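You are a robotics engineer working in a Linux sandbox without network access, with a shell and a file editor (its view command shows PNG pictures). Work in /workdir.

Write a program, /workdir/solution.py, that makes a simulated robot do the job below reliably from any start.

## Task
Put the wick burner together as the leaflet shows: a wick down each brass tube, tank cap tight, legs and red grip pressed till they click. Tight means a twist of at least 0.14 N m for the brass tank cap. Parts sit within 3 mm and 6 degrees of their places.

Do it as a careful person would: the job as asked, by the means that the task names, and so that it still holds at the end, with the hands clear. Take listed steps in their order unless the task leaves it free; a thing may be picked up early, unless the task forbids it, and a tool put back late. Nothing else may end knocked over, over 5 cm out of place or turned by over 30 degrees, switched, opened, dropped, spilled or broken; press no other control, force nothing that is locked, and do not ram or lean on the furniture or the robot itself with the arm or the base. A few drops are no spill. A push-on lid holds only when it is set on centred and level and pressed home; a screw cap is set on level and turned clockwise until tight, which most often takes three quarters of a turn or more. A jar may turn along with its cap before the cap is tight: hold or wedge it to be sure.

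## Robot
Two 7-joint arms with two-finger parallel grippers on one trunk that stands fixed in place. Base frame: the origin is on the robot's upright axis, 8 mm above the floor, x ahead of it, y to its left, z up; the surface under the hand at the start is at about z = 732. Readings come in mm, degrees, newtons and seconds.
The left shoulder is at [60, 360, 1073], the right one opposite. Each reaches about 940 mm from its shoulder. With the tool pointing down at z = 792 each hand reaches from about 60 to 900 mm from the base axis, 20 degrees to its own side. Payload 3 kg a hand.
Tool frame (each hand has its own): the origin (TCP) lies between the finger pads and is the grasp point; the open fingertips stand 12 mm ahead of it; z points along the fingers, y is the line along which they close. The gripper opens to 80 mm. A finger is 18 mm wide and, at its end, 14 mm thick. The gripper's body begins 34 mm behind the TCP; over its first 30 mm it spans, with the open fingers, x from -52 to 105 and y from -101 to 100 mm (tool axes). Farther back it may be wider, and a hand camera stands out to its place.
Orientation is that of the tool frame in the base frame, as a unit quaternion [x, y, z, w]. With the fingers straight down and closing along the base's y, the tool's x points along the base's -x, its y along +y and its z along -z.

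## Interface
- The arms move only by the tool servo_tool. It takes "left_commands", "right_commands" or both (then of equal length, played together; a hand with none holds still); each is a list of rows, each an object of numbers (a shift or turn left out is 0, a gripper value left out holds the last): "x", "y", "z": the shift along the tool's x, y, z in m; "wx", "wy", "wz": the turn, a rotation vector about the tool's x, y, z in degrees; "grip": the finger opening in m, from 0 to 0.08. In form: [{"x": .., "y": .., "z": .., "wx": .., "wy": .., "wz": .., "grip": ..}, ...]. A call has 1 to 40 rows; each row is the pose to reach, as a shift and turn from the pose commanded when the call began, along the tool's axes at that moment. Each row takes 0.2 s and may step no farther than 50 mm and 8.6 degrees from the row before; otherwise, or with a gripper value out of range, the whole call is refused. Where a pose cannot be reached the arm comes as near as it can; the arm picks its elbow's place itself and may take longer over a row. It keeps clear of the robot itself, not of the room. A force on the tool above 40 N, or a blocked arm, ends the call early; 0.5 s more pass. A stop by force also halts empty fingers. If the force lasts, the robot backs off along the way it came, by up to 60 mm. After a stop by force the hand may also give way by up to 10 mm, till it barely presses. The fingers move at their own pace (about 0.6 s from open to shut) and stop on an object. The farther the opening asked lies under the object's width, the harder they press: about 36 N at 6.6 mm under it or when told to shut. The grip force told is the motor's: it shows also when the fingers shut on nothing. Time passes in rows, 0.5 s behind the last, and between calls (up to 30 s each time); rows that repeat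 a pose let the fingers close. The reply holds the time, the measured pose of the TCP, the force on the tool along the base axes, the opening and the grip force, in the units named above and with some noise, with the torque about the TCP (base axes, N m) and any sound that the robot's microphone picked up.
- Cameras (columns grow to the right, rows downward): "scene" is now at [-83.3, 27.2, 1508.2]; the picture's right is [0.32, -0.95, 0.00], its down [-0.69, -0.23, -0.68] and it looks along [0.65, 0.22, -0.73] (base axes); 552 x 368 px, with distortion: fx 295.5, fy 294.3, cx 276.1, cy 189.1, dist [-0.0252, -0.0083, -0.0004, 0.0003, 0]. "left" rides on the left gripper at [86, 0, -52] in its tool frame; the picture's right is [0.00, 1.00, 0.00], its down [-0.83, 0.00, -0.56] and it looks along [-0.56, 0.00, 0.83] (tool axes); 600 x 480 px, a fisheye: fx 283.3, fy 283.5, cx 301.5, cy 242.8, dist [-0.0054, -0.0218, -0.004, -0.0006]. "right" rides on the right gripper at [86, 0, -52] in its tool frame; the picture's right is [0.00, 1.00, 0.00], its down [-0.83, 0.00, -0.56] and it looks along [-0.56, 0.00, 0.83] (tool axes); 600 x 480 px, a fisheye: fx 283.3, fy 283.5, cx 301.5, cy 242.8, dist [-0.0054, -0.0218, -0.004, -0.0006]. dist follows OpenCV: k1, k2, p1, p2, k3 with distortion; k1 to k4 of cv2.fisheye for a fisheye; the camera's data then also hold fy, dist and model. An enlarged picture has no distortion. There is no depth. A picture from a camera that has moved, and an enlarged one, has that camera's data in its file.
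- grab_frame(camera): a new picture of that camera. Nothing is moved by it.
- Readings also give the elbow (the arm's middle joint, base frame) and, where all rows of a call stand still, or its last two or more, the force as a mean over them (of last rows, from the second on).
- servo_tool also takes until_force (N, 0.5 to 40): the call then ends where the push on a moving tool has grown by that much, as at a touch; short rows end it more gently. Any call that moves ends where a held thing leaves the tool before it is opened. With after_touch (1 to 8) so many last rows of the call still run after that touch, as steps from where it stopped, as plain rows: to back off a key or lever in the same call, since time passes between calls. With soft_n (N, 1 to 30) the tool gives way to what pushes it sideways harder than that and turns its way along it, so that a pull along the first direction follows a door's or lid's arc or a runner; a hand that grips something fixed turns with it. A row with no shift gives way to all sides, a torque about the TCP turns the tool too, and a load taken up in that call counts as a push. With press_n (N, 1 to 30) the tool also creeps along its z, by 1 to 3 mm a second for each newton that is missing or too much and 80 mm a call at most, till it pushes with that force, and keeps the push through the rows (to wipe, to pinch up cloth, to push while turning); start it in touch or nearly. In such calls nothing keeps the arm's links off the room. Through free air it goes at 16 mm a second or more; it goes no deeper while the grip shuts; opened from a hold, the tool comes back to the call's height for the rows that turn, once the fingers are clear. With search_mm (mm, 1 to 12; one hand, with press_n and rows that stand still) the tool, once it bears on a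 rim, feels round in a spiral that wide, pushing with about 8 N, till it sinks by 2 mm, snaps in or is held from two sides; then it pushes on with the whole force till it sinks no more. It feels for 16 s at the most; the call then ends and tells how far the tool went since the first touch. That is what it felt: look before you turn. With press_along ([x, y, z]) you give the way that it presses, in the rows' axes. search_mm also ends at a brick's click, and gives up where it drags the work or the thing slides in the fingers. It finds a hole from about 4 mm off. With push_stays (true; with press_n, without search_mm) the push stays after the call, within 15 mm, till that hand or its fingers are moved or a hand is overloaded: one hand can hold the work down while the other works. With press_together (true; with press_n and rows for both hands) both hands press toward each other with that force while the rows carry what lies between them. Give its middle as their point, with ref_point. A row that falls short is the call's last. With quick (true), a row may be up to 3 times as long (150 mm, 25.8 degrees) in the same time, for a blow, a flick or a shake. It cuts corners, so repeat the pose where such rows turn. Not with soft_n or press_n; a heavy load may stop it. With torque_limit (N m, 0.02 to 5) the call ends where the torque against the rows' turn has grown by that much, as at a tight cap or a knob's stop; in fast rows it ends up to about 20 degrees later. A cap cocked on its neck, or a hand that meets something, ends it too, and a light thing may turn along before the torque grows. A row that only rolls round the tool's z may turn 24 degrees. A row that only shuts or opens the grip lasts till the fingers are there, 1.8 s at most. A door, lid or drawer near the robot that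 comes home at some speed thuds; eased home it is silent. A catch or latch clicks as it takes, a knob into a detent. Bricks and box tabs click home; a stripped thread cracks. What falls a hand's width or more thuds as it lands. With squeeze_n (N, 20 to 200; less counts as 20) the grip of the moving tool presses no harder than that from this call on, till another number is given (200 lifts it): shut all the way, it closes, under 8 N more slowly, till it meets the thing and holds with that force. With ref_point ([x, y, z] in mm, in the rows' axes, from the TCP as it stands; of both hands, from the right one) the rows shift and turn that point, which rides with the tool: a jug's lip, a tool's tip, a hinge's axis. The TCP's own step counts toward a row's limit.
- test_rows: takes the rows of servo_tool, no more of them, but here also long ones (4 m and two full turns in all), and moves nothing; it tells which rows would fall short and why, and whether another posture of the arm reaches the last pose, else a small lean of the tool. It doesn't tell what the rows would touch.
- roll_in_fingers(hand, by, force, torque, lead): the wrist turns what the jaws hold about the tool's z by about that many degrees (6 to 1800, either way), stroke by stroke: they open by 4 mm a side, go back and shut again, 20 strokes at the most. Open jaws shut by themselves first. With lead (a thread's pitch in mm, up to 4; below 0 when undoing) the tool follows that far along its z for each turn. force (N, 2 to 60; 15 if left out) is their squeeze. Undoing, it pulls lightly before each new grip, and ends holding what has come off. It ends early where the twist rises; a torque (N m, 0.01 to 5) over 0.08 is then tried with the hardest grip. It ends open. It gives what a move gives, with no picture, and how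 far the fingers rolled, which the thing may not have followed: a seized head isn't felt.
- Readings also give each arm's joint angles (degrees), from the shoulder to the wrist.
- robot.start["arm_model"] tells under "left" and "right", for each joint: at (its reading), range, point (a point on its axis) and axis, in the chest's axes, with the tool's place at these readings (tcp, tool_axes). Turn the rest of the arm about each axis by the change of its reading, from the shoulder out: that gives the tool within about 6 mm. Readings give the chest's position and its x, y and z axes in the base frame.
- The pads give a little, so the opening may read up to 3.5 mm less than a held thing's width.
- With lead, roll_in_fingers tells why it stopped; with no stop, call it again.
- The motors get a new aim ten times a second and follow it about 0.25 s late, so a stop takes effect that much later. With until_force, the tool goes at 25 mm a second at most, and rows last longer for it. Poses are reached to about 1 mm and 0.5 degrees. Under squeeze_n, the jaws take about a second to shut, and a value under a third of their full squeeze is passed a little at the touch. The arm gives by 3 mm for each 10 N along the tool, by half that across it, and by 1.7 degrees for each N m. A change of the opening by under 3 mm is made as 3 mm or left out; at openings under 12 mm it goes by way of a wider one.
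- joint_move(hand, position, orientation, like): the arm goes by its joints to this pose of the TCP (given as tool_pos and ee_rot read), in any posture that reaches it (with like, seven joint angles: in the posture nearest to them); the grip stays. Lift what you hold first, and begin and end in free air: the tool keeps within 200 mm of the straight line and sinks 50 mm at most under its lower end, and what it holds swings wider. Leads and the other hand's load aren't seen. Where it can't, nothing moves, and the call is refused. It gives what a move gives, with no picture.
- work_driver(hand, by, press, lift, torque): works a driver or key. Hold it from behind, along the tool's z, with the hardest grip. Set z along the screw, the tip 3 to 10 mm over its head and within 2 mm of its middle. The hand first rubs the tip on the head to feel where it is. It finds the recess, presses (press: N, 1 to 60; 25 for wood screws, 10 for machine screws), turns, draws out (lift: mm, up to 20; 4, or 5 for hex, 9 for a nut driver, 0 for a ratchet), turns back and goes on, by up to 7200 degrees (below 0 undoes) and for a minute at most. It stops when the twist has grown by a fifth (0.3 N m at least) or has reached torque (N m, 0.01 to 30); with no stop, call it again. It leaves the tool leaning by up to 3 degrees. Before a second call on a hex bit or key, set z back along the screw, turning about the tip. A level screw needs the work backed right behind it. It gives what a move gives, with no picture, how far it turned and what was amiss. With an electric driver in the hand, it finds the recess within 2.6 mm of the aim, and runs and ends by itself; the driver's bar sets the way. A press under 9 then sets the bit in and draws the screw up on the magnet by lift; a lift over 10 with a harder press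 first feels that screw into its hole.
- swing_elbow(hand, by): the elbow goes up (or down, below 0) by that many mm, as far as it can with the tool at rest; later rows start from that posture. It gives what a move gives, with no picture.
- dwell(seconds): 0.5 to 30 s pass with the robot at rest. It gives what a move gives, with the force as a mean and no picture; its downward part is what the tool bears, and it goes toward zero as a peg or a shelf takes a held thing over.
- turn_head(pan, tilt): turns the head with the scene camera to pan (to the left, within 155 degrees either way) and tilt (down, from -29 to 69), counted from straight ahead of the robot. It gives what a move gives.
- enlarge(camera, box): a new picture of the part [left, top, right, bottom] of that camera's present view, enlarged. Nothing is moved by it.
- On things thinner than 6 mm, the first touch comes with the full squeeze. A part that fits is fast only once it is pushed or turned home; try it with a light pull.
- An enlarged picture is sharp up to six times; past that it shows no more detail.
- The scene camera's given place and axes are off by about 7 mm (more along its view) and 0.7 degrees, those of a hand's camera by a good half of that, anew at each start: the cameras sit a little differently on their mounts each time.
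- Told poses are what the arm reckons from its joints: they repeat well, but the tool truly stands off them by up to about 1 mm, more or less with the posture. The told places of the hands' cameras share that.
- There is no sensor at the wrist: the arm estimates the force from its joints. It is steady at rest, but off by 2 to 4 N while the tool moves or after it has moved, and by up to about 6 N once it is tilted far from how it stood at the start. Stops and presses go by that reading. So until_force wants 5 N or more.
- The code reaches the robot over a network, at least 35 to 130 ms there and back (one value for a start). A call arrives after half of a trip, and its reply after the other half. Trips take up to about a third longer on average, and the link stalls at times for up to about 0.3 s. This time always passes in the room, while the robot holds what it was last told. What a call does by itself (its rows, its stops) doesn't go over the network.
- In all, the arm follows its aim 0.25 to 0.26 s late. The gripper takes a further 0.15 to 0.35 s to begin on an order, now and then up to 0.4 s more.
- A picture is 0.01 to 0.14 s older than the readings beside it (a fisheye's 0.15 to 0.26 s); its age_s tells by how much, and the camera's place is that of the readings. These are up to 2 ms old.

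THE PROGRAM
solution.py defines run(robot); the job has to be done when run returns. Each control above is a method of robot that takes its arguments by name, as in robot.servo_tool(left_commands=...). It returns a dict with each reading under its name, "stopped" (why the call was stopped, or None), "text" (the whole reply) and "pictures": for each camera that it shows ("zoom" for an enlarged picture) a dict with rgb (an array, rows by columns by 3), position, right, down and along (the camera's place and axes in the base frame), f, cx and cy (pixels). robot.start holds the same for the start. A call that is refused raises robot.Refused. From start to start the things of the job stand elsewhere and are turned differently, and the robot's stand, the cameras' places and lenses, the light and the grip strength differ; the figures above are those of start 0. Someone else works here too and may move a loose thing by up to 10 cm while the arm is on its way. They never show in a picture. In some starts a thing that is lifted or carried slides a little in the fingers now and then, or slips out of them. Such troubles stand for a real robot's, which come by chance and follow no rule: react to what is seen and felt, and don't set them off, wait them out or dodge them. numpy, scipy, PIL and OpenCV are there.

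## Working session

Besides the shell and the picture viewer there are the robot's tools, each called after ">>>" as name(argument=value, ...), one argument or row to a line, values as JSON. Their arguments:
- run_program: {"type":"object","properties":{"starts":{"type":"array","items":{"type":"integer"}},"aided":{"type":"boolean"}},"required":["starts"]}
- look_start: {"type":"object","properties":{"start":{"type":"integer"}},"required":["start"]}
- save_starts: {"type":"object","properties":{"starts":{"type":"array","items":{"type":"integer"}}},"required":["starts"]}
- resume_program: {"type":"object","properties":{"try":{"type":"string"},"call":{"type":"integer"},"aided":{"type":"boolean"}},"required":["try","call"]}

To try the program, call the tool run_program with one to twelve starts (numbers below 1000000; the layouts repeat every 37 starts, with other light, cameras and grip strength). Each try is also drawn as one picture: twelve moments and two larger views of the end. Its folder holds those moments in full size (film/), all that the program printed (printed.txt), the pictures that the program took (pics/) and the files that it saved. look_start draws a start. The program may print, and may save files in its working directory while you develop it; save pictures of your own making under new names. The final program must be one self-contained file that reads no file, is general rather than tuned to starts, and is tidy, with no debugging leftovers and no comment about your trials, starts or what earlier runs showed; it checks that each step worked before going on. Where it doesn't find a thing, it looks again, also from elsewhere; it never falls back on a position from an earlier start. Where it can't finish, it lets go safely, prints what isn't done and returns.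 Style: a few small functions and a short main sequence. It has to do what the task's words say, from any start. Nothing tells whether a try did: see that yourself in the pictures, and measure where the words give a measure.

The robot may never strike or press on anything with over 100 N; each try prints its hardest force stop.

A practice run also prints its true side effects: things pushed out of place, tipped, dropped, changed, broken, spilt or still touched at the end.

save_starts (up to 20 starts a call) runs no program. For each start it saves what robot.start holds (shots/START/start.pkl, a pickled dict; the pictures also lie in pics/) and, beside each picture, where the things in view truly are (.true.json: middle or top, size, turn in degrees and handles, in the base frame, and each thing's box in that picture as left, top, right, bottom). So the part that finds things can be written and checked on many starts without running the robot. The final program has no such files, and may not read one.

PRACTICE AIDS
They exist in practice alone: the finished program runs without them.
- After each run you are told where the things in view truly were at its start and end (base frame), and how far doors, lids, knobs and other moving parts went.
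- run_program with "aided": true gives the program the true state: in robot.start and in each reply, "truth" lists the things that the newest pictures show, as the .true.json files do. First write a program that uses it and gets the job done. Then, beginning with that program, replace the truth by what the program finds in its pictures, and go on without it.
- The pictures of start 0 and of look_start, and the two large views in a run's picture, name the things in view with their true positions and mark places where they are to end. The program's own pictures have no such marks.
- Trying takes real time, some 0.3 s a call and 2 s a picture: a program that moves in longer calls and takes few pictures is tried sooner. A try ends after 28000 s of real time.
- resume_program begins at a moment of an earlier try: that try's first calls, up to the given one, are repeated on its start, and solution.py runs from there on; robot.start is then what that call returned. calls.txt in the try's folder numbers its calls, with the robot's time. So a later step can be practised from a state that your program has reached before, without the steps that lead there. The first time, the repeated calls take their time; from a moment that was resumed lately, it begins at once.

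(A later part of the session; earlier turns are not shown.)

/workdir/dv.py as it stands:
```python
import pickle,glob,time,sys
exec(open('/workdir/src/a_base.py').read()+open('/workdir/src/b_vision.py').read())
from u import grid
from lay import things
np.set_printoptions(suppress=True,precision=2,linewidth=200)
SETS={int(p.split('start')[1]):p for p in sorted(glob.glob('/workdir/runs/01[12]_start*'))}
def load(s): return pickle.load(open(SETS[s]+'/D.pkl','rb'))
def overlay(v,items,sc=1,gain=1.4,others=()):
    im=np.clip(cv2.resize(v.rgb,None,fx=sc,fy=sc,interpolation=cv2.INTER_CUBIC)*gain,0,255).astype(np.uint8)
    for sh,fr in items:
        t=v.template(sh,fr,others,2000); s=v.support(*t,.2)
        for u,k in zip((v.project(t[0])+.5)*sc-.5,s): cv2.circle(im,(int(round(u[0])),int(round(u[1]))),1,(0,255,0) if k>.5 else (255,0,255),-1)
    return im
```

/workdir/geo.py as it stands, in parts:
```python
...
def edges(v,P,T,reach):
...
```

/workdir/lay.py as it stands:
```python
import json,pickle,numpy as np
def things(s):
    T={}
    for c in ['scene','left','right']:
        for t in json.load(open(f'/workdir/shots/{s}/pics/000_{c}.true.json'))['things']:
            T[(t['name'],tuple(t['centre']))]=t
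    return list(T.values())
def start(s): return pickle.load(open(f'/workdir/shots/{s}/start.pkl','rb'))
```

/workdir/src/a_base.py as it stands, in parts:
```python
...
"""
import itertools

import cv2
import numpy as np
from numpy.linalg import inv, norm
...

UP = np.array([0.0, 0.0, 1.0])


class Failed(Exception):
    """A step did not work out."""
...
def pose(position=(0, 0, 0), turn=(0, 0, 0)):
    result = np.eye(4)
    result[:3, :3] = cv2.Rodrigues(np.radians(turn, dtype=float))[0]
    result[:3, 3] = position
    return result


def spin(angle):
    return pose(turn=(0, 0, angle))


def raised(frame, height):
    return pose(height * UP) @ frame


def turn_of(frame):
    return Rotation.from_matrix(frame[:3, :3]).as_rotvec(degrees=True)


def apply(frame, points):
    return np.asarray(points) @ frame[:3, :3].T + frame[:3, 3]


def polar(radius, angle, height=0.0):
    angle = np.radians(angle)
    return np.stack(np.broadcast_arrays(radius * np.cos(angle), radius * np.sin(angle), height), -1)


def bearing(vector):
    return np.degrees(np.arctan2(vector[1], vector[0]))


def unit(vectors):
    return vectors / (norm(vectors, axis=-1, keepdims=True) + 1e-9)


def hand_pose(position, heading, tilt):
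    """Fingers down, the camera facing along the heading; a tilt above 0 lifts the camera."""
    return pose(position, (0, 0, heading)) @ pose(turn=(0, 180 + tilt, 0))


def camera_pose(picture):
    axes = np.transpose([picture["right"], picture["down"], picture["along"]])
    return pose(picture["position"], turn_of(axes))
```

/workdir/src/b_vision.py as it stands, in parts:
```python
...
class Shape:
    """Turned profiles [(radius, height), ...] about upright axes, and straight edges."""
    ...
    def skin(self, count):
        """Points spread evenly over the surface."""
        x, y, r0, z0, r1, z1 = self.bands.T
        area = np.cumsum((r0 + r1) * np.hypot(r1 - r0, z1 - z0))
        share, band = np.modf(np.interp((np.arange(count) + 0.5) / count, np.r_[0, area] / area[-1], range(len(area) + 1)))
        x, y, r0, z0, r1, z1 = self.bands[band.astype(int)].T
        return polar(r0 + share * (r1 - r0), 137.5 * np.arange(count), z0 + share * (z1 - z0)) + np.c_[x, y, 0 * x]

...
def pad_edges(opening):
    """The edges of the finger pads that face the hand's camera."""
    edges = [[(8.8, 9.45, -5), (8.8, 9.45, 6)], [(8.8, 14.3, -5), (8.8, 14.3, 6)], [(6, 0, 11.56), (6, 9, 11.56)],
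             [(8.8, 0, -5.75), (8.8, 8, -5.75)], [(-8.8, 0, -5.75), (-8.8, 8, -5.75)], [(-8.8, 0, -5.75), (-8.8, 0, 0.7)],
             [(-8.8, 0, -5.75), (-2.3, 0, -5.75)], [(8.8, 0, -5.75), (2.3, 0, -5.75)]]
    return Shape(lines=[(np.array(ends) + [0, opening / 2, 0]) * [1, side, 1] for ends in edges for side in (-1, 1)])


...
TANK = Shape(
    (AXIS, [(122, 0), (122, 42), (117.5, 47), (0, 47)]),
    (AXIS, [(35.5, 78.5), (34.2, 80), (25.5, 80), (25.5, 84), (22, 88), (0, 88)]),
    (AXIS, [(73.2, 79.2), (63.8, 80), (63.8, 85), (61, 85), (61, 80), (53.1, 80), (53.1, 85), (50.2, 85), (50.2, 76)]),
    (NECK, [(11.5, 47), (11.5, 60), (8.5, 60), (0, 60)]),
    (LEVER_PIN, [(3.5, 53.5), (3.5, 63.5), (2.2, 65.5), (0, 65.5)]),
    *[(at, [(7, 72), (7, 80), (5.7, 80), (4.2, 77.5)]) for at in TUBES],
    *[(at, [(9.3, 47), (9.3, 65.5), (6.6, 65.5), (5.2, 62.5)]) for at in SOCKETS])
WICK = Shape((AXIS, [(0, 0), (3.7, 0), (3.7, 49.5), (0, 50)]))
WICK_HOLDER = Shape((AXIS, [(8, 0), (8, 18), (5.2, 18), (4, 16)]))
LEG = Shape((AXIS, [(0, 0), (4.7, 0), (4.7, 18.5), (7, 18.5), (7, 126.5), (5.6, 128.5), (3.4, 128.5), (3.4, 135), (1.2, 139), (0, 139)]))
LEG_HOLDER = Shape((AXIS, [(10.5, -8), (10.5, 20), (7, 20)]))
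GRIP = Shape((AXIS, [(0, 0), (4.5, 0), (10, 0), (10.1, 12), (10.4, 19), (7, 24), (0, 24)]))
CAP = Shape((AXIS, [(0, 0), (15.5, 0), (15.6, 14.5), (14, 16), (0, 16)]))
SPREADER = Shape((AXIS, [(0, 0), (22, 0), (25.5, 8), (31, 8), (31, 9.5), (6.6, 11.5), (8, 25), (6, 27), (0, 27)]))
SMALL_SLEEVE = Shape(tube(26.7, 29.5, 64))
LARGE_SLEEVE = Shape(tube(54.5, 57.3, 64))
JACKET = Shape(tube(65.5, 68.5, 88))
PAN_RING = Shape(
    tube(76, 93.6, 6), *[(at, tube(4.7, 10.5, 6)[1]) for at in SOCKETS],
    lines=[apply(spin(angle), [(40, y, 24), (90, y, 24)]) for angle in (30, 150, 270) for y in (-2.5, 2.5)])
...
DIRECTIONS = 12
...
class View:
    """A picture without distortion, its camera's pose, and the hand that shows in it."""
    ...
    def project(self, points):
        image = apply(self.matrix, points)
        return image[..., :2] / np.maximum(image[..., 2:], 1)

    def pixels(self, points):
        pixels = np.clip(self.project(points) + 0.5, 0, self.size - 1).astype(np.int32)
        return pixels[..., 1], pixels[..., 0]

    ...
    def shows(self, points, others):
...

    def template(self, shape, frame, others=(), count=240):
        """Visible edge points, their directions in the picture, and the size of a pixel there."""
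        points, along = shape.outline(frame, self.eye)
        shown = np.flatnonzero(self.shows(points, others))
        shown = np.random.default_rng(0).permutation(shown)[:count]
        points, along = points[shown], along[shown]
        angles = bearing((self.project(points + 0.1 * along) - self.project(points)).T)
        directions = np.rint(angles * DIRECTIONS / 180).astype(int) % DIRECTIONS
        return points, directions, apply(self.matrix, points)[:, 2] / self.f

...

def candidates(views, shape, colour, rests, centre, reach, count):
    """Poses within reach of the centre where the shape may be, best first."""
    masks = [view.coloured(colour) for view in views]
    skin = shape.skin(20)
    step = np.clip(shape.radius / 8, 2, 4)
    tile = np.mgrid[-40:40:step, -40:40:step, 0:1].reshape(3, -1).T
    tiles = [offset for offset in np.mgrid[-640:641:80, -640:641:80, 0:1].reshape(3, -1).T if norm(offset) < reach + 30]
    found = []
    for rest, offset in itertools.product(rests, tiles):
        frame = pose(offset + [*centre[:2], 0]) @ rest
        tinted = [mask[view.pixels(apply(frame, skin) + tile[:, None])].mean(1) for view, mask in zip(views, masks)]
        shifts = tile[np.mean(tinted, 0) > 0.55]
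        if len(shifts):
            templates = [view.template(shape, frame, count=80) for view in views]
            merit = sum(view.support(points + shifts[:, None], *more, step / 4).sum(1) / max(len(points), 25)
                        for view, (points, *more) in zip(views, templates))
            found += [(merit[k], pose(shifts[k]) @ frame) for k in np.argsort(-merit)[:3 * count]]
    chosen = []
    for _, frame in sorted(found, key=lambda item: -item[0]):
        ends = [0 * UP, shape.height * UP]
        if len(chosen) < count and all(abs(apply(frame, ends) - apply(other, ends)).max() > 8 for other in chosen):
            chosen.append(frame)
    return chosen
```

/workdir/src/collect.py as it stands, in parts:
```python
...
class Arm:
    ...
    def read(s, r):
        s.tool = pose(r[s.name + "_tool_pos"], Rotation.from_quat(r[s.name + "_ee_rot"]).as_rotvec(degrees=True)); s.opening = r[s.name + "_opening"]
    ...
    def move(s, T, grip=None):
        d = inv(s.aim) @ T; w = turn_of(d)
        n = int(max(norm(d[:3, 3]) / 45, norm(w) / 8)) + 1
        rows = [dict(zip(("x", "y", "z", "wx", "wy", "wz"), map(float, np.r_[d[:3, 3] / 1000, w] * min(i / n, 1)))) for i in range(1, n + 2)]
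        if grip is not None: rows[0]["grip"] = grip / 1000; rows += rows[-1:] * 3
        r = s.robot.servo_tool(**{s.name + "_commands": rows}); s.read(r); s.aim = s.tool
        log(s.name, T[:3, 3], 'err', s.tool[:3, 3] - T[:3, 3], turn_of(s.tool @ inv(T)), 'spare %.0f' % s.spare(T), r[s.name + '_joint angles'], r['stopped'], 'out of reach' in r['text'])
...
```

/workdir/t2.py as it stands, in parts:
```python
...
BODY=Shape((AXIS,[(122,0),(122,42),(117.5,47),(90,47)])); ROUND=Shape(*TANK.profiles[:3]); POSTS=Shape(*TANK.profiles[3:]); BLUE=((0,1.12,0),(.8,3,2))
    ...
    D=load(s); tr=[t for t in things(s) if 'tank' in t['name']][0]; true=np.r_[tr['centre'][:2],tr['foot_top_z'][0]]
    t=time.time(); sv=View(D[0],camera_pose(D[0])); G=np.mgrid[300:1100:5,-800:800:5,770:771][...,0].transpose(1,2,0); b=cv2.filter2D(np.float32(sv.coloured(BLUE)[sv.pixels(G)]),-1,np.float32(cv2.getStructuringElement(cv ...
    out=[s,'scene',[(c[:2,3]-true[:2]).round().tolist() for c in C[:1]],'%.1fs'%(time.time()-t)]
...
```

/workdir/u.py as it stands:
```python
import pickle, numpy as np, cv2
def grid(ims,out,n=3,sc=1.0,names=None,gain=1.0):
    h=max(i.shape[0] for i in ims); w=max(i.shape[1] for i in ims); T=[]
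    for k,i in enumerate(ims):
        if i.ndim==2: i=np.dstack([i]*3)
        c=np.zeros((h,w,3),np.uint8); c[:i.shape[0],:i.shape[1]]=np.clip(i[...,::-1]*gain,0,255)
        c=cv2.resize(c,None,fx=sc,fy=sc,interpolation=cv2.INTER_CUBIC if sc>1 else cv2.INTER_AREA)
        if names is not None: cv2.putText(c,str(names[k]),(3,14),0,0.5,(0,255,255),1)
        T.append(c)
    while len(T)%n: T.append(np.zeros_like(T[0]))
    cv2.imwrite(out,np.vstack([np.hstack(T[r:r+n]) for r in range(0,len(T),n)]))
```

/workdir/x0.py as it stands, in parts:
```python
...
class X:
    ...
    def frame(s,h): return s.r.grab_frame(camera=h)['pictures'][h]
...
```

```bash
cd /workdir; python3 - <<'E'
s=open('src/b_vision.py').read()
a=s.index('    def template(self'); b=s.index('def candidates(')
s=s[:a]+'''
class Outline:
    """The edges of a shape as they should show in some views."""

    def __init__(self, views, shape, frame, others=(), count=240):
        self.parts, self.total = [], 0
        for view in views:
            points, along = shape.outline(frame, view.eye)
            shown = np.flatnonzero(view.shows(points, others))
            self.total += np.clip(len(shown), min(len(points) / 2, count), count)
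            shown = np.random.default_rng(0).permutation(shown)[:count]
            points, along = points[shown], along[shown]
            angles = bearing((view.project(points + 0.1 * along) - view.project(points)).T)
            directions = np.rint(angles * DIRECTIONS / 180).astype(int) % DIRECTIONS
            self.parts.append((view, points, directions, view.f / apply(view.matrix, points)[:, 2]))

    def support(self, slack=0.2, move=lambda points: points):
        """The share of the (moved) points that lie on an edge of their own direction."""
        total = 0
        for view, points, directions, scale in self.parts:
            distance = np.minimum(view.distances[(directions, *view.pixels(move(points)))], 1e3)
            total += (1 / (1 + (distance / (1 + slack * scale)) ** 2)).sum(-1)
        return total / self.total


def agreement(views, shape, frame, others=()):
    return Outline(views, shape, frame, others).support()


def fit(views, shape, frame, spread, others=(), pivot=None):
    """The pose near the frame that agrees best with the pictures; spread is the doubt along x, y, z and about them."""
    random, spread = np.random.default_rng(0), np.array(spread, float)
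    centre = apply(frame, shape.middle if pivot is None else pivot)
    mean, scatter = np.zeros(6), np.eye(6)
    for step in range(14):
        change = mean * spread
        found = pose(centre + change[:3], change[3:]) @ pose(-centre) @ frame
        if step % 3 == 0:
            outline, origin = Outline(views, shape, found, others), change
        trials = mean + random.standard_normal((1500 if step < 2 else 300, 6)) @ scatter.T
        shift, turn = np.split((trials * spread - origin)[:, None], 2, axis=2)
        merit = outline.support(max(0.15, 0.25 * spread[:3].max() * 0.7 ** step),
                                lambda points: points + shift + np.cross(np.radians(turn), points - centre - origin[:3]))
        best = trials[np.argsort(0.002 * (trials ** 2).sum(1) - merit)[:24]]
        mean = best[:1 + step].mean(0)
        scatter = np.linalg.cholesky((best - mean).T @ (best - mean) / 20 + 0.03 * scatter @ scatter.T)
    return found


'''+s[b:]
a=s.index('        tinted = [mask'); b=s.index('            found += ')
s=s[:a]+'''        tinted = np.mean([mask[view.pixels(apply(frame, skin) + tile[:, None])] for view, mask in zip(views, masks)], (0, 2))
        shifts = tile[tinted > 0.4]
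        if len(shifts):
            merit = Outline(views, shape, frame, count=80).support(step / 4, lambda points: points + shifts[:, None])
            merit += 0.4 * np.minimum(tinted[tinted > 0.4], 0.8)
'''+s[b:]
open('src/b_vision.py','w').write(s)
s=open('dv.py').read()
s=s.replace('''t=v.template(sh,fr,others,2000); s=v.support(*t,.2)''','''_,*t=Outline([v],sh,fr,others,2000).parts[0]; s=v.distances[(t[1],*v.pixels(t[0]))]<1+.2*t[2]''')
open('dv.py','w').write(s)
s=open('t2.py').read()
a=s.index('G=np.mgrid'); b=s.index('\n',a)
s=s[:a]+'C=candidates([sv],BODY,BLUE,[pose(740*UP)],(700,0),600,1)'+s[b:]
open('t2.py','w').write(s)
E
python3 t2.py
```

```text
0 scene [[-5.0, -3.0]] 0.1s | 0.90 [-0.6 -0.2 -0.5] -0.4 0.71 2.9s | 0.93 [ 1.   0.5 -0.6] -0.6 0.65 2.9s
2 scene [[0.0, 6.0]] 0.1s | 0.92 [ 1.3  0.8 -1.1] 0.3 0.64 2.8s | 0.97 [-0.1  0.7 -1.1] 0.4 0.73 2.8s
4 scene [[-8.0, -6.0]] 0.1s | 0.91 [ 1.7  0.2 -0.3] -0.3 0.68 2.8s | 0.95 [ 1.1  0.4 -0.3] 0.0 0.69 2.8s
6 scene [[23.0, -11.0]] 0.1s | 0.97 [ 0.5 -1.9  0.2] 0.2 0.65 2.8s | 0.97 [ 0.6  2.1 -1.1] 0.2 0.73 2.8s
9 scene [[11.0, -11.0]] 0.1s | 0.97 [ 0.4  0.5 -1.1] 0.8 0.64 2.8s | 0.97 [ 0.7  0.7 -1.3] 0.3 0.71 2.6s
10 scene [[11.0, 1.0]] 0.1s | 0.94 [ 0.5 -1.4  2.2] -0.2 0.68 2.8s | 0.91 [ 0.3 -0.  -0.2] -0.5 0.72 2.8s
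12 scene [[14.0, 8.0]] 0.1s | 0.90 [ 0.   0.3 -0.7] 0.0 0.72 2.8s | 0.96 [ 0.3 -0.3 -0.8] -0.5 0.74 2.7s
14 scene [[2.0, -10.0]] 0.1s | 0.90 [ 0.8 -0.4 -0.5] -0.1 0.64 2.7s | 0.92 [-0.6  0.3 -0.9] -0.2 0.72 2.8s
17 scene [[-4.0, -1.0]] 0.1s | 0.95 [ 0.2 -0.9 -0.9] 0.5 0.62 2.8s | 0.86 [ 0.9  0.2 -0.5] 0.3 0.71 2.8s
18 scene [[6.0, 5.0]] 0.1s | 0.97 [ 0.7 -1.4 -0.7] 0.0 0.64 2.8s | 0.96 [ 0.7 -0.  -0.5] -0.5 0.72 2.7s
19 scene [[9.0, 2.0]] 0.1s | 0.81 [-1.8 -0.6 -1.3] -0.3 0.68 2.8s | 0.88 [ 0.8  0.6 -0.1] 0.2 0.71 2.8s
20 scene [[5.0, 7.0]] 0.1s | 0.96 [ 0.1  0.5 -0.2] 0.1 0.67 2.9s | 0.81 [ 1.2  1.3 -0.3] 0.1 0.72 2.8s
21 scene [[21.0, -8.0]] 0.1s | 0.97 [ 1.8 -0.5 -0.8] -0.4 0.68 2.8s | 0.78 [ 0.6 -0.5 -1.7] -0.0 0.69 2.8s
22 scene [[11.0, 7.0]] 0.1s | 0.98 [ 1.4 -0.   0.6] 0.6 0.72 2.8s | 0.87 [ 0.4 -0.3  0.9] 0.5 0.73 2.8s
24 scene [[17.0, -8.0]] 0.1s | 0.85 [ 0.3  0.3 -0.3] -0.1 0.69 2.8s | 0.97 [-0.1  0.1 -1. ] -0.3 0.71 2.8s
25 scene [[5.0, 23.0]] 0.1s | 0.94 [ 1.1 -0.7  1. ] -0.1 0.74 2.8s | 0.96 [ 0.   0.9 -0. ] -0.4 0.69 2.8s
27 scene [[1.0, 3.0]] 0.1s | 0.98 [ 0.5  0.1 -0.4] -0.0 0.68 2.7s | 0.89 [ 1.  -0.9 -0.5] -0.7 0.68 2.8s
29 scene [[4.0, -6.0]] 0.1s | 0.78 [-0.8  0.5  0.1] -0.1 0.68 2.8s | 0.91 [ 0.6  1.7 -0.4] -0.2 0.75 2.8s
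```

```bash
cd /workdir; cat >> dv.py <<'E'
NAMES={'cotton wick':WICK,'small pierced sleeve':SMALL_SLEEVE,'large pierced sleeve':LARGE_SLEEVE,'burner jacket':JACKET,'flame spreader':SPREADER,'pan ring':PAN_RING,'burner leg':LEG}
def sideviews(s):
    M,TK=pickle.load(open('/workdir/M3.pkl','rb')); D=load(s)
    return {h:[View(d,camera_pose(d)@M[s,h],d['tool']) for d in D if d['name']=='side' and d['hand']==h] for h in('left','right')},TK[s,'right']
E
cat > t3.py <<'E'
from dv import *
from collections import defaultdict
S=defaultdict(list)
for s in sorted(SETS):
    V,tank=sideviews(s)
    for h in V:
      for v in V[h]:
        image = cv2.blur(v.rgb.astype(np.float32), (3, 3)) + 3; r,g,b=np.moveaxis(image / np.percentile(image, 85, axis=(0, 1)), 2, 0); T=np.dstack([r/g,b/g,g])
        for t in things(s):
            if t['name'] in NAMES and (h=='left')==(t['name'] in('cotton wick','pan ring')):
                p=np.r_[t['centre'][:2],t['foot_top_z'][0]]; S[t['name']].append(T[v.pixels(NAMES[t['name']].skin(40)+p)])
                if 'wick' in t['name']: S['holder'].append(T[v.pixels(WICK_HOLDER.skin(40)+p)])
                if 'ring' in t['name']: S['board'].append(T[v.pixels(CAP.skin(40)+p)])
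        if h=='right': S['red'].append(T[T[...,0]>2.2]); S['yellow'].append(T[(T[...,1]<.5)])
for k in S: print(k,np.percentile(np.vstack(S[k]),[3,15,50,85,97],axis=0).T.round(2).tolist())
E
python3 t3.py | sed 's/\([0-9]\.[0-9][0-9]\)[0-9]*/\1/g'
```

```text
cotton wick [[0.99, 1.01, 1.05, 1.15, 1.18], [0.75, 0.79, 0.95, 0.98, 1.01], [0.42, 0.52, 0.72, 0.95, 1.07]]
holder [[1.01, 1.05, 1.17, 1.23, 1.29], [0.71, 0.74, 0.78, 0.93, 0.99], [0.32, 0.41, 0.57, 0.75, 0.98]]
pan ring [[0.97, 0.99, 1.02, 1.28, 1.32], [0.75, 0.78, 1.01, 1.05, 1.07], [0.18, 0.23, 0.28, 0.39, 0.55]]
board [[1.25, 1.28, 1.29, 1.32, 1.34], [0.73, 0.75, 0.76, 0.78, 0.8], [0.39, 0.42, 0.46, 0.49, 0.52]]
small pierced sleeve [[1.02, 1.05, 1.14, 1.27, 1.35], [0.71, 0.79, 0.89, 0.96, 0.99], [0.1, 0.16, 0.27, 0.44, 0.61]]
large pierced sleeve [[1.03, 1.05, 1.12, 1.22, 1.3], [0.75, 0.82, 0.91, 0.96, 0.98], [0.11, 0.15, 0.25, 0.38, 0.49]]
burner jacket [[0.43, 0.48, 0.61, 0.8, 1.0], [1.05, 1.23, 1.34, 1.42, 1.49], [0.07, 0.17, 0.33, 0.49, 0.68]]
flame spreader [[0.99, 1.01, 1.03, 1.05, 1.11], [0.91, 0.94, 0.96, 1.01, 1.05], [0.23, 0.29, 0.39, 0.45, 0.5]]
burner leg [[0.97, 1.0, 1.06, 1.2, 1.26], [0.73, 0.78, 0.94, 1.0, 1.04], [0.26, 0.32, 0.52, 0.81, 1.03]]
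red [[2.25, 2.45, 2.97, 3.31, 3.58], [0.83, 0.9, 0.93, 0.97, 1.0], [0.13, 0.19, 0.26, 0.32, 0.38]]
yellow [[1.08, 1.21, 1.25, 1.3, 1.46], [0.27, 0.38, 0.43, 0.47, 0.5], [0.09, 0.19, 0.51, 0.61, 0.79]]
```

```bash
cd /workdir; cat > t4.py <<'E'
from dv import *
RED=((1.8,.6,0),(9,1.3,2)); BRASS=((1,0,0),(1.7,.63,2)); BLUE=((0,1.12,0),(.85,3,2)); SOOTY=((.95,.8,0),(1.24,1.1,.55)); GREY=((.92,.88,0),(1.12,1.12,.62)); PALE=((.92,.7,.25),(1.25,1.1,2))
def resting(shape,tilt,direction,floor):
    f=spin(direction)@pose(turn=(0,tilt,0))@pose(-shape.middle)
    return raised(f,floor-apply(f,shape.edges[:,:3])[:,2].min())
K=[('jacket',JACKET,BLUE,1,'right'),('large',LARGE_SLEEVE,SOOTY,1,'right'),('small',SMALL_SLEEVE,SOOTY,1,'right'),('spreader',SPREADER,GREY,1,'right'),('leg',Shape(*LEG.profiles,*LEG_HOLDER.profiles),PALE,3,'right'),('cap',CAP,BRASS,1,'right'),('grip',GRIP,RED,1,'right'),('ring',PAN_RING,GREY,1,'left'),('wick',Shape(*WICK.profiles,*WICK_HOLDER.profiles),PALE,8,'left')]
R={};ims=[]
for s in eval(sys.argv[1]):
    V,tank=sideviews(s); z=tank[2,3]; known=[(TANK,tank)]; out=[]
    for name,sh,col,n,h in K:
        t=time.time(); v=V[h]; c=tank[:3,3]+polar(300,(100 if h=='left' else -100)+(37 if s==0 else 0))
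        rests=[resting(sh,0,d,z+10) for d in (range(0,120,4) if name=='ring' else [0])]
        if name in('small','cap','grip'): rests+=[resting(sh,0,0,z)]+[resting(sh,a,d,z) for a in ((15,) if name=='small' else (15,30,90)) for d in range(0,360,20)]
        C=candidates(v,sh,col,rests,c,300,n+5)
        lean=5 if name in('small','cap','grip') else .5
        F=[fit(v,sh,f,[2,2,2,lean,lean,2*(name=='ring')],known) for f in C]; A=np.array([agreement(v,sh,f,known) for f in F]); got=[];rest=[]
        for i in np.argsort(-A):
            if len(got)<n and all(norm(F[i][:3,3]-F[j][:3,3])>10 for j in got): got.append(i)
            elif all(abs(apply(F[i],[0*UP,sh.height*UP])-apply(F[j],[0*UP,sh.height*UP])).max()>4 for j in got): rest.append(i)
        T=[np.array(t['centre']) for t in things(s) if name in t['name'] and 'tank' not in t['name']]
        err=max([min(norm(apply(F[i],sh.middle)-p) for i in got) for p in T]) if T and got else 0
        out.append('%s %.2f/%.2f e%.1f t%.0f %.0fs'%(name,min(A[got],default=0),max(A[rest],default=0),err,max([np.degrees(np.arccos(min(1,F[i][2,2]))) for i in got],default=0),time.time()-t))
        known+=[(sh,F[i]) for i in got]; R[s,name]=[F[i] for i in got]
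    print(s,'|'.join(out),flush=True); ims+=[overlay(V['right'][0],known[1:],2,others=known[:1])[200:1100,100:1000]]
pickle.dump(R,open('R%s.pkl'%sys.argv[2],'wb')); grid(ims[:2],'v/a%s.png'%sys.argv[2],2,1)
E
export OMP_NUM_THREADS=1 OPENBLAS_NUM_THREADS=1; (python3 t4.py 14,2,0,4,6,9,10,12,17 1 > o1.txt 2>&1 & python3 t4.py 18,19,20,21,22,24,25,27,29 2 > o2.txt 2>&1; wait); cat o1.txt o2.txt
```

```text
14 jacket 0.70/0.54 e1.1 t0 1s|large 0.68/0.04 e2.3 t1 1s|small 0.76/0.74 e5.8 t3 3s|spreader 0.77/0.53 e4.2 t0 1s|leg 0.57/0.34 e4.7 t1 2s|cap 0.73/0.48 e0.0 t21 8s|grip 0.48/0.48 e0.0 t76 8s|ring 0.63/0.25 e9.2 t0 7s|wick 0.56/0.40 e2.5 t1 2s
2 jacket 0.72/0.50 e1.5 t0 1s|large 0.73/0.10 e3.0 t1 1s|small 0.68/0.47 e5.5 t12 3s|spreader 0.80/0.53 e3.5 t0 1s|leg 0.57/0.54 e3.9 t0 2s|cap 0.73/0.45 e0.0 t10 8s|grip 0.71/0.66 e0.0 t1 8s|ring 0.63/0.16 e10.3 t0 8s|wick 0.62/0.53 e5.8 t1 2s
0 jacket 0.67/0.38 e1.5 t1 1s|large 0.68/0.14 e1.5 t0 1s|small 0.72/0.62 e2.0 t0 3s|spreader 0.79/0.21 e2.2 t0 1s|leg 0.52/0.32 e3.5 t0 2s|cap 0.69/0.51 e0.0 t12 8s|grip 0.60/0.36 e0.0 t4 7s|ring 0.65/0.17 e9.4 t0 9s|wick 0.48/0.42 e2.5 t1 2s
4 jacket 0.72/0.25 e1.7 t0 1s|large 0.68/0.21 e0.8 t0 1s|small 0.76/0.70 e0.9 t1 3s|spreader 0.82/0.55 e2.2 t0 1s|leg 0.56/0.36 e2.0 t0 2s|cap 0.69/0.62 e0.0 t15 8s|grip 0.69/0.65 e0.0 t5 8s|ring 0.65/0.01 e10.7 t1 7s|wick 0.58/0.57 e6.6 t0 2s
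6 jacket 0.70/0.28 e2.0 t0 1s|large 0.68/0.04 e2.8 t0 1s|small 0.67/0.65 e2.1 t4 3s|spreader 0.77/0.00 e2.4 t0 0s|leg 0.59/0.21 e3.0 t0 2s|cap 0.71/0.65 e0.0 t4 8s|grip 0.51/0.51 e0.0 t14 8s|ring 0.69/0.15 e8.8 t0 9s|wick 0.54/0.43 e3.9 t1 2s
9 jacket 0.70/0.23 e0.2 t0 1s|large 0.75/0.08 e1.4 t0 1s|small 0.75/0.60 e0.5 t0 3s|spreader 0.80/0.38 e1.3 t0 1s|leg 0.55/0.35 e3.2 t0 2s|cap 0.66/0.64 e0.0 t14 8s|grip 0.55/0.51 e0.0 t85 8s|ring 0.70/0.15 e10.2 t0 9s|wick 0.64/0.50 e2.4 t1 2s
10 jacket 0.75/0.31 e1.2 t0 1s|large 0.69/0.09 e1.7 t0 1s|small 0.70/0.69 e2.0 t4 3s|spreader 0.81/0.54 e0.9 t1 1s|leg 0.55/0.54 e1.3 t0 2s|cap 0.67/0.65 e0.0 t13 8s|grip 0.63/0.59 e0.0 t3 8s|ring 0.65/0.29 e7.2 t0 7s|wick 0.54/0.40 e2.4 t1 2s
12 jacket 0.70/0.30 e2.4 t0 1s|large 0.67/0.20 e0.6 t0 1s|small 0.66/0.47 e0.7 t17 4s|spreader 0.77/0.36 e1.5 t0 1s|leg 0.58/0.37 e1.2 t1 2s|cap 0.75/0.57 e0.0 t33 8s|grip 0.67/0.63 e0.0 t1 8s|ring 0.65/0.13 e9.3 t0 8s|wick 0.57/0.41 e6.3 t1 2s
17 jacket 0.72/0.31 e0.9 t0 1s|large 0.69/0.19 e0.2 t1 1s|small 0.71/0.65 e1.6 t0 4s|spreader 0.80/0.18 e1.2 t0 1s|leg 0.55/0.33 e2.5 t0 2s|cap 0.67/0.64 e0.0 t7 8s|grip 0.61/0.58 e0.0 t89 8s|ring 0.69/0.09 e8.1 t0 8s|wick 0.58/0.44 e3.2 t0 2s
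18 jacket 0.70/0.26 e1.7 t0 1s|large 0.67/0.57 e1.8 t0 1s|small 0.67/0.66 e1.9 t5 3s|spreader 0.73/0.54 e2.8 t1 1s|leg 0.51/0.31 e1.9 t1 2s|cap 0.68/0.65 e0.0 t4 8s|grip 0.40/0.40 e0.0 t23 8s|ring 0.70/0.51 e12.8 t0 9s|wick 0.61/0.60 e3.4 t1 2s
19 jacket 0.72/0.28 e1.9 t0 1s|large 0.67/0.19 e2.1 t1 1s|small 0.76/0.60 e1.1 t1 3s|spreader 0.77/0.19 e2.6 t1 1s|leg 0.54/0.18 e4.2 t0 2s|cap 0.72/0.70 e0.0 t8 8s|grip 0.56/0.49 e0.0 t92 7s|ring 0.56/0.15 e8.3 t0 8s|wick 0.55/0.37 e10.3 t1 2s
20 jacket 0.77/0.29 e2.0 t0 1s|large 0.67/0.15 e1.3 t1 1s|small 0.80/0.69 e1.3 t1 3s|spreader 0.83/0.51 e1.4 t0 1s|leg 0.55/0.31 e2.9 t0 2s|cap 0.71/0.67 e0.0 t7 7s|grip 0.69/0.62 e0.0 t3 7s|ring 0.63/0.17 e8.2 t0 9s|wick 0.64/0.34 e7.3 t1 2s
21 jacket 0.68/0.22 e1.0 t1 1s|large 0.64/0.09 e1.6 t0 1s|small 0.54/0.43 e5.1 t17 3s|spreader 0.77/0.52 e0.9 t0 1s|leg 0.54/0.34 e3.5 t0 2s|cap 0.68/0.65 e0.0 t6 8s|grip 0.53/0.46 e0.0 t93 8s|ring 0.72/0.01 e9.7 t0 8s|wick 0.60/0.39 e1.7 t1 2s
22 jacket 0.78/0.30 e0.7 t0 1s|large 0.67/0.25 e2.1 t0 1s|small 0.80/0.00 e3.4 t2 3s|spreader 0.80/0.61 e2.7 t0 1s|leg 0.61/0.37 e4.2 t0 2s|cap 0.73/0.72 e0.0 t14 8s|grip 0.57/0.56 e0.0 t88 8s|ring 0.65/0.14 e8.7 t0 8s|wick 0.45/0.45 e4.1 t1 2s
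24 jacket 0.76/0.28 e0.8 t0 1s|large 0.69/0.07 e1.5 t0 1s|small 0.69/0.66 e4.1 t2 3s|spreader 0.75/0.43 e1.0 t1 1s|leg 0.51/0.50 e1.4 t0 2s|cap 0.70/0.60 e0.0 t5 8s|grip 0.52/0.48 e0.0 t25 8s|ring 0.62/0.16 e10.2 t0 9s|wick 0.52/0.43 e4.4 t1 2s
25 jacket 0.66/0.29 e1.7 t0 1s|large 0.67/0.23 e0.5 t1 1s|small 0.69/0.66 e1.5 t1 4s|spreader 0.74/0.28 e4.6 t1 1s|leg 0.53/0.27 e3.7 t0 2s|cap 0.71/0.61 e0.0 t15 8s|grip 0.60/0.59 e0.0 t5 8s|ring 0.62/0.54 e9.9 t0 11s|wick 0.62/0.49 e7.7 t1 2s
27 jacket 0.68/0.34 e3.0 t1 1s|large 0.66/0.63 e3.6 t0 1s|small 0.72/0.60 e1.8 t0 4s|spreader 0.79/0.16 e1.7 t0 1s|leg 0.50/0.25 e5.3 t1 2s|cap 0.63/0.63 e0.0 t8 8s|grip 0.49/0.49 e0.0 t88 8s|ring 0.71/0.18 e10.7 t0 8s|wick 0.67/0.43 e4.5 t1 2s
29 jacket 0.68/0.28 e1.2 t0 1s|large 0.70/0.17 e1.8 t0 1s|small 0.73/0.62 e1.0 t1 4s|spreader 0.78/0.50 e2.8 t0 1s|leg 0.59/0.24 e4.1 t0 2s|cap 0.66/0.66 e0.0 t20 8s|grip 0.65/0.63 e0.0 t3 7s|ring 0.67/0.08 e9.4 t0 8s|wick 0.65/0.38 e4.7 t1 2s
```

View /workdir/v/a1.png

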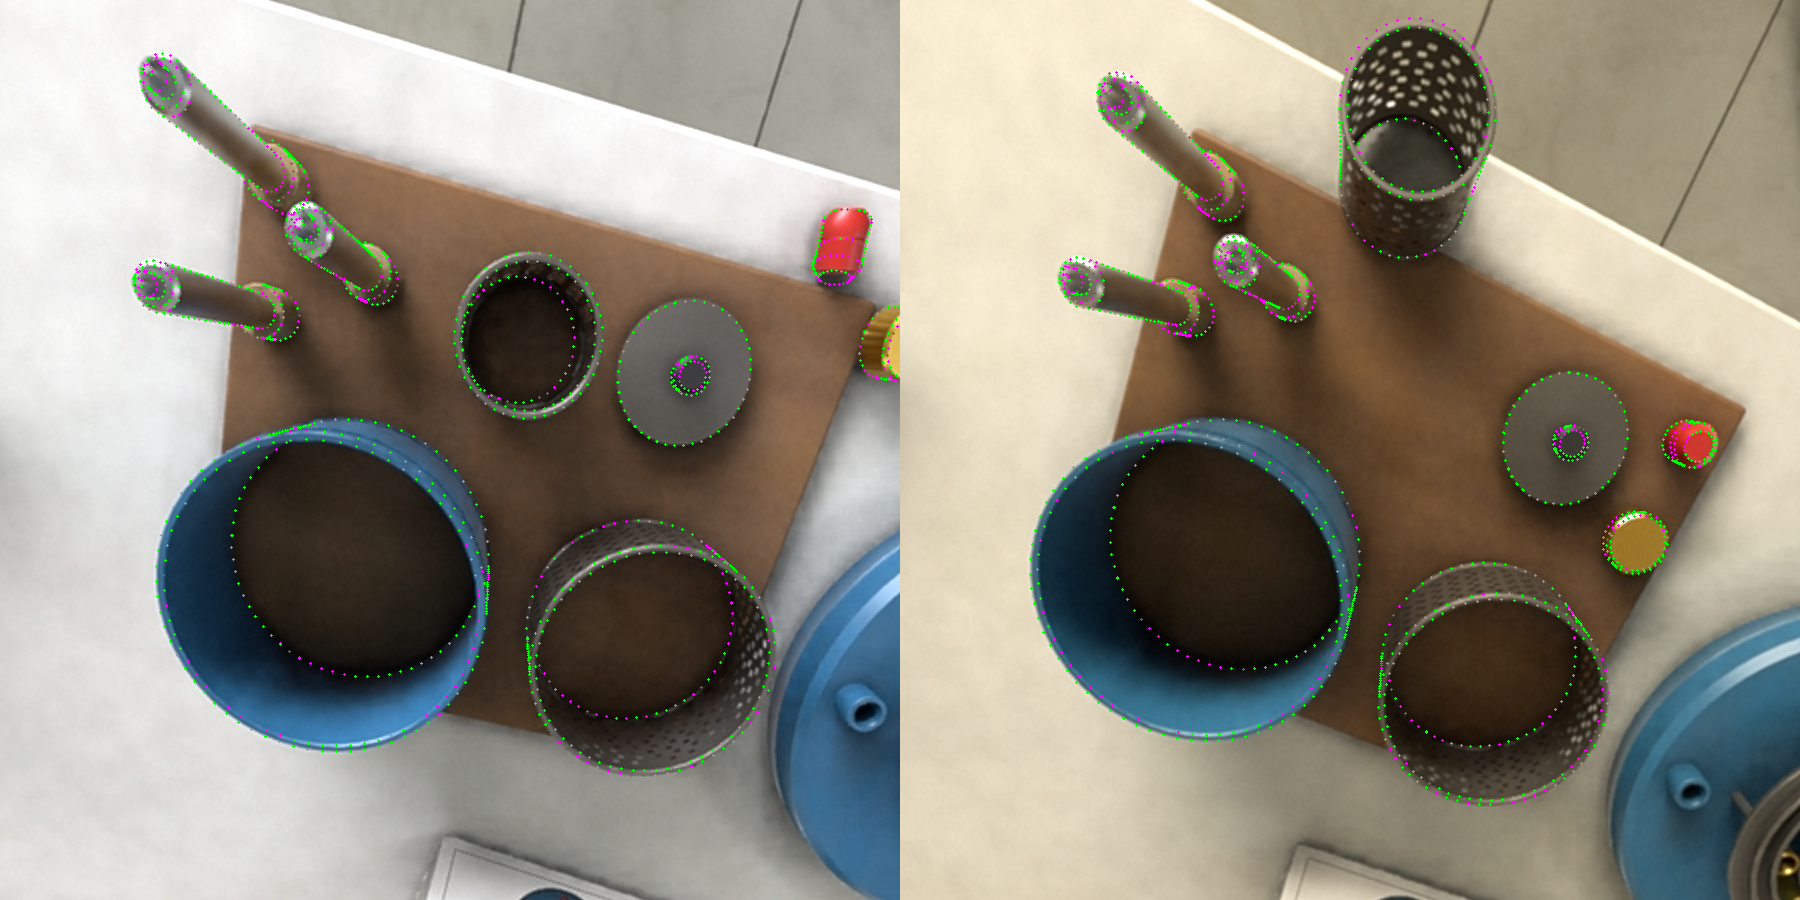

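```bash
cd /workdir; cat > t5.py <<'E'
from dv import *
R={**pickle.load(open('R1.pkl','rb')),**pickle.load(open('R2.pkl','rb'))}; M,TK=pickle.load(open('M3.pkl','rb'))
for s in sorted(SETS):
    V,tank=sideviews(s); out=[s]; D=load(s)
    for name,sh,h,k in(('spreader',SPREADER,'right',10),('ring',PAN_RING,'left',4)):
        f=R[s,name][0].copy(); f[2,3]=tank[2,3]+10
        F=[fit([v],sh,f,[2,2,0,0,0,1]) for v in V[h]]; d=D[k]; v=[View(d,camera_pose(d)@M[s,h],d['tool'])]
        G=fit(v,TANK,TK[s,h],[.5,.5,.5,.5,.5,.5])
        out+=['|',(F[0]-F[1])[:2,3].round(1),'tank tilt in tool',(turn_of(G@inv(TK[s,h]))@d['tool'][:3,:3])[:2]]
    print(*out)
E
python3 t5.py
```

```text
0 | [-0.1  0.8] tank tilt in tool [ 0.08 -0.3 ] | [-0.2 -1.5] tank tilt in tool [ 0.02 -0.13]
2 | [-0.4 -0.9] tank tilt in tool [-0.25  0.1 ] | [-1.1 -0.5] tank tilt in tool [-0.  0.]
4 | [0.1 0.7] tank tilt in tool [-0.32 -0.24] | [-0.4  0.4] tank tilt in tool [ 0.27 -0.22]
6 | [0.2 1.7] tank tilt in tool [-0.11 -0.35] | [0.  0.3] tank tilt in tool [-0.04 -0.23]
9 | [0.8 0.6] tank tilt in tool [-0.42  0.04] | [0.  0.5] tank tilt in tool [-0.12  0.12]
10 | [0.9 0.2] tank tilt in tool [-0.14  0.18] | [ 1.1 -0.6] tank tilt in tool [-0.02 -0.14]
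12 | [ 0.4 -0.3] tank tilt in tool [-0.22 -0.06] | [-0.4 -0.3] tank tilt in tool [-0.26 -0.  ]
14 | [-1.1 -1.3] tank tilt in tool [ 0.02 -0.15] | [-1.7 -0.9] tank tilt in tool [ 0.01 -0.24]
17 | [0.5 1.1] tank tilt in tool [-0.17 -0.44] | [0.4 0.3] tank tilt in tool [ 0.28 -0.18]
18 | [1.1 0.3] tank tilt in tool [-0.15 -0.23] | [ 0.4 -0.6] tank tilt in tool [-0.01 -0.07]
19 | [-0.2  1.1] tank tilt in tool [-0.32 -0.09] | [ 0.  -3.4] tank tilt in tool [0.05 0.34]
20 | [-0.4  0.2] tank tilt in tool [-0.21 -0.21] | [-0.6 -1.4] tank tilt in tool [0.1  0.31]
21 | [-0.6  1.7] tank tilt in tool [-0.23 -0.3 ] | [-0.2  0.9] tank tilt in tool [-0.16 -0.19]
22 | [-0.3 -1.3] tank tilt in tool [-0.28  0.07] | [0.2 0.4] tank tilt in tool [-0.04 -0.3 ]
24 | [-1.2  0.1] tank tilt in tool [-0.22  0.31] | [-2.  -0.6] tank tilt in tool [-0.04  0.  ]
25 | [-1.1  1.9] tank tilt in tool [ 0.05 -0.17] | [-1.2  1.9] tank tilt in tool [ 0.26 -0.23]
27 | [1.1 1.3] tank tilt in tool [ 0.02 -0.36] | [0.7 0.8] tank tilt in tool [-0.08 -0.02]
29 | [0.6 1.2] tank tilt in tool [-0.1  -0.41] | [ 1.1 -0.7] tank tilt in tool [ 0.18 -0.14]
```

```bash
cd /workdir; python3 -c "
from lay import *
m=start(0)['arm_model']['right']; print({k:(v if k!='joints' else [(j['range']) for j in v]) for k,v in m.items()})" | cut -c1-900
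python3 - <<'E'
s=open('src/b_vision.py').read()
a=s.index('def fit(views'); b=s.index('def candidates(')
s=s[:a]+'''def fit(views, shape, frame, spread, others=(), about=None):
    """The pose near the frame that agrees best with the pictures; spread is the doubt along x, y, z and about them."""
    random, spread = np.random.default_rng(0), np.array(spread, float)
    about = pose(apply(frame, shape.middle)) if about is None else about
    mean, scatter = np.zeros(6), np.eye(6)
    for step in range(14):
        pivot = about @ pose(*np.split(mean * spread, 2))
        found = pivot @ inv(about) @ frame
        if step % 3 == 0:
            outline, origin, centre = Outline(views, shape, found, others), mean, pivot[:3, 3]
        trials = mean + random.standard_normal((1200 if step < 2 else 250, 6)) @ scatter.T
        shift, turn = np.split(((trials - origin) * spread).reshape(-1, 2, 3) @ about[:3, :3].T, 2, axis=1)
        merit = outline.support(max(0.15, 0.25 * spread[:3].max() * 0.7 ** step),
                                lambda points: points + shift + np.cross(np.radians(turn), points - centre))
        best = trials[np.argsort(0.003 * (trials ** 2).sum(1) - merit)[:24]]
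        mean = best[:1 + step].mean(0)
        scatter = np.linalg.cholesky((best - mean).T @ (best - mean) / 20 + 0.03 * scatter @ scatter.T)
    return found


def best_fit(views, shape, frames, spread, others=()):
    """(agreement, pose) of the best among the fits from several first guesses."""
    found = [fit(views, shape, frame, spread, others) for frame in frames]
    return max([(agreement(views, shape, frame, others), frame) for frame in found], key=first, default=(0, None))


'''+s[b:]
s=s.replace("[(7, 72), (7, 80)","[(7, 47), (7, 80)").replace("sorted(found, key=lambda item: -item[0])","sorted(found, key=first, reverse=True)")
open('src/b_vision.py','w').write(s)
s=open('src/a_base.py').read()
s=s.replace("import itertools\n","import itertools\nfrom dataclasses import dataclass\nfrom operator import itemgetter\n").replace("UP = np.array([0.0, 0.0, 1.0])\n","UP = np.array([0.0, 0.0, 1.0])\nfirst = itemgetter(0)\n")
s=s.replace('''def hand_pose(''','''def lean(frame):
    return np.degrees(np.arccos(np.clip(frame[2, 2], -1, 1)))


def swung(frame, axis, position):
    """The frame at a new position, with its z swung onto the axis the shortest way."""
    normal = np.cross(frame[:3, 2], axis)
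    angle = np.degrees(np.arctan2(norm(normal), frame[:3, 2] @ axis))
    return pose(position, angle * unit(normal)) @ pose(turn=turn_of(frame))


def hand_pose(''')
open('src/a_base.py','w').write(s)
E
cat > src/c_arm.py <<'E'
# -------------------------------------------------------------------- arms

class Arm:
    """One arm with its hand camera. Rows count from the commanded pose, so that is tracked as the aim."""

    def __init__(self, robot, name):
        self.robot, self.name = robot, name
        self.side = 1 if name == "left" else -1
        self.shoulder = np.array([60.0, 360.0 * self.side, 1073.0])
        self.home = hand_pose(self.shoulder + [330, 170 * self.side, 0], 0, 0)
        self.sounds, self.free_moves = "", 3
        self.read(robot.start)
        self.aim = self.tool
        self.lens = robot.start["pictures"][name]
        self.mount = self.told_mount = inv(self.tool) @ camera_pose(self.lens)

    def read(self, reply):
        turn = Rotation.from_quat(reply[self.name + "_ee_rot"]).as_rotvec(degrees=True)
        self.tool = pose(reply[self.name + "_tool_pos"], turn)
        self.opening = reply[self.name + "_opening"]
        self.sounds += str(reply.get("heard") or "")
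        return reply.get("stopped")

    def row(self, target, share=1):
        change = inv(self.aim) @ target
        values = share * np.r_[change[:3, 3] / 1000, turn_of(change)]
        return dict(zip(("x", "y", "z", "wx", "wy", "wz"), values.tolist()))

    def move(self, target, step=45, grip=None, wait=1, **options):
        """Goes straight to the target; returns why it stopped early, if it did."""
        change = inv(self.aim) @ target
        count = min(40 - wait, int(max(norm(change[:3, 3]) / step, norm(turn_of(change)) / 8)) + 1)
        rows = [self.row(target, min(1, (k + 1) / count)) for k in range(count + wait)]
        if grip is not None:
            rows[0]["grip"] = min(grip, 80) / 1000
        stopped = self.read(self.robot.servo_tool(**{self.name + "_commands": rows}, **options))
        error = inv(target) @ self.tool
        touched = stopped or "press_n" in options or norm(error[:3, 3]) > 3
        self.free_moves = 0 if touched else self.free_moves + 1
        trust = 1 / np.clip(self.free_moves, 1, 4)
        self.aim = target @ pose(trust * error[:3, 3], trust * turn_of(error))
        return stopped

    def go(self, target, **options):
        stopped = self.move(target, **options)
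        if stopped:
            raise Failed(stopped)

    def grip(self, opening, squeeze=200):
        self.move(self.aim, grip=opening, wait=3, squeeze_n=squeeze)

    def press(self, force, **options):
        self.move(self.aim, wait=14, press_n=force, press_along=(-self.aim[2, :3]).tolist(), **options)

    def wrist(self, tools):
        """For tool poses: the wrist's centre, the reach to spare and about the last joint's angle."""
        shoulder = np.einsum("...ji,...j->...i", tools[..., :3, :3], self.shoulder - tools[..., :3, 3])
        centre = 88 * unit(shoulder * [1, 1, 0]) - 207 * UP
        angle = (self.side * bearing(shoulder.T) + 225) % 360 - 225
        return np.einsum("...ij,...j->...i", tools[..., :3, :3], centre) + tools[..., :3, 3], 719 - norm(shoulder - centre, axis=-1), angle

    def way(self, start, target, height):
        """Poses leading up to the height and across to above the target, turning the way the wrist allows."""
        up, over = (raised(frame, max(0, height - frame[2, 3])) for frame in (start, target))
        turns = [self.side * self.wrist(frame)[2] + bearing(frame[:3, 3] - self.shoulder) for frame in (up, over)]
        halfway = pose((up + over)[:3, 3] / 2, UP * (turns[1] - turns[0]) / 2) @ pose(turn=turn_of(up))
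        return [up] * bool(start[2, 3] < height - 3) + [halfway] * bool(abs(turns[1] - turns[0]) > 130) + [over]

    def can_follow(self, targets):
        reply = self.robot.test_rows(**{self.name + "_commands": [self.row(target) for target in targets]})
        return not reply.get(self.name + " hand would fall short")

    def zoom(self, point, radius):
        sight = apply(inv(self.tool @ self.mount), point)
        focal = self.lens["f"]
        centre = [self.lens["cx"], self.lens["cy"]] + focal * unit(sight[:2]) * np.arccos(unit(sight)[2])
        half = np.clip(focal * np.arctan(radius / norm(sight)), 48, 170)
        size = np.array(self.lens["rgb"].shape[1::-1])
        centre = np.clip(centre, half, size - half)
        box = np.r_[centre - half, centre + half].astype(int).tolist()
        return self.robot.enlarge(camera=self.name, box=box)["pictures"]["zoom"]

    def look(self, point, radius):
        picture = self.zoom(point, radius)
        self.tool = camera_pose(picture) @ inv(self.told_mount)
        return View(picture, self.tool @ self.mount, self.tool, self.opening)

    def calibrate(self):
        """Finds how the camera really sits on the hand, from the edges of the finger pads."""
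        pads = pad_edges(80)
        guesses = [raised(inv(self.told_mount), depth) for depth in (-10, -5, 0, 5, 10)]
        for heading in (0, 40, -40):
            self.go(self.home @ spin(heading), grip=80, wait=4)
            views = [View(self.zoom(apply(self.tool, [0, y, 3]), 24), np.eye(4)) for y in (-47, 47)]
            score, tool = best_fit(views, pads, guesses, [3, 3, 3, 0.3, 0.3, 0.3])
            if score > 0.7:
                self.mount = inv(fit(views, pads, tool, [0.4] * 6))
                return
        raise Failed(f"the {self.name} camera does not show the fingers")


E
```

```text
{'at': [31.68, 23.55, 4.37, 90.04, -1.9, 66.46, 36.44], 'range': [[-164.0, 164.0], [-99.0, 99.0], [-164.0, 164.0], [6.0, 174.0], [-164.0, 164.0], [-33.0, 179.0], [-209.0, 119.0]], 'point': [[60.0, -360.0, 0.0], [60.0, -360.0, 0.0], [167.4, -293.7, 289.7], [228.3, -248.7, 256.8], [539.6, -22.2, 179.2], [539.6, -22.2, 179.2], [610.4, 30.1, 72.2]], 'axis': [[0.0, 0.0, 1.0], [-0.5252, 0.851, 0.0], [0.34, 0.2099, 0.9167], [-0.5832, 0.8118, 0.0305], [0.7375, 0.5448, -0.3991], [-0.5942, 0.8043, 0.0], [0.0002, 0.0002, -1.0]], 'slides': [False, False, False, False, False, False, False], 'tcp': [610.4, 30.1, -27.8], 'tool_axes': [[-1.0, -0.0002, -0.0002], [-0.0002, 1.0, 0.0002], [0.0002, 0.0002, -1.0]]}
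```

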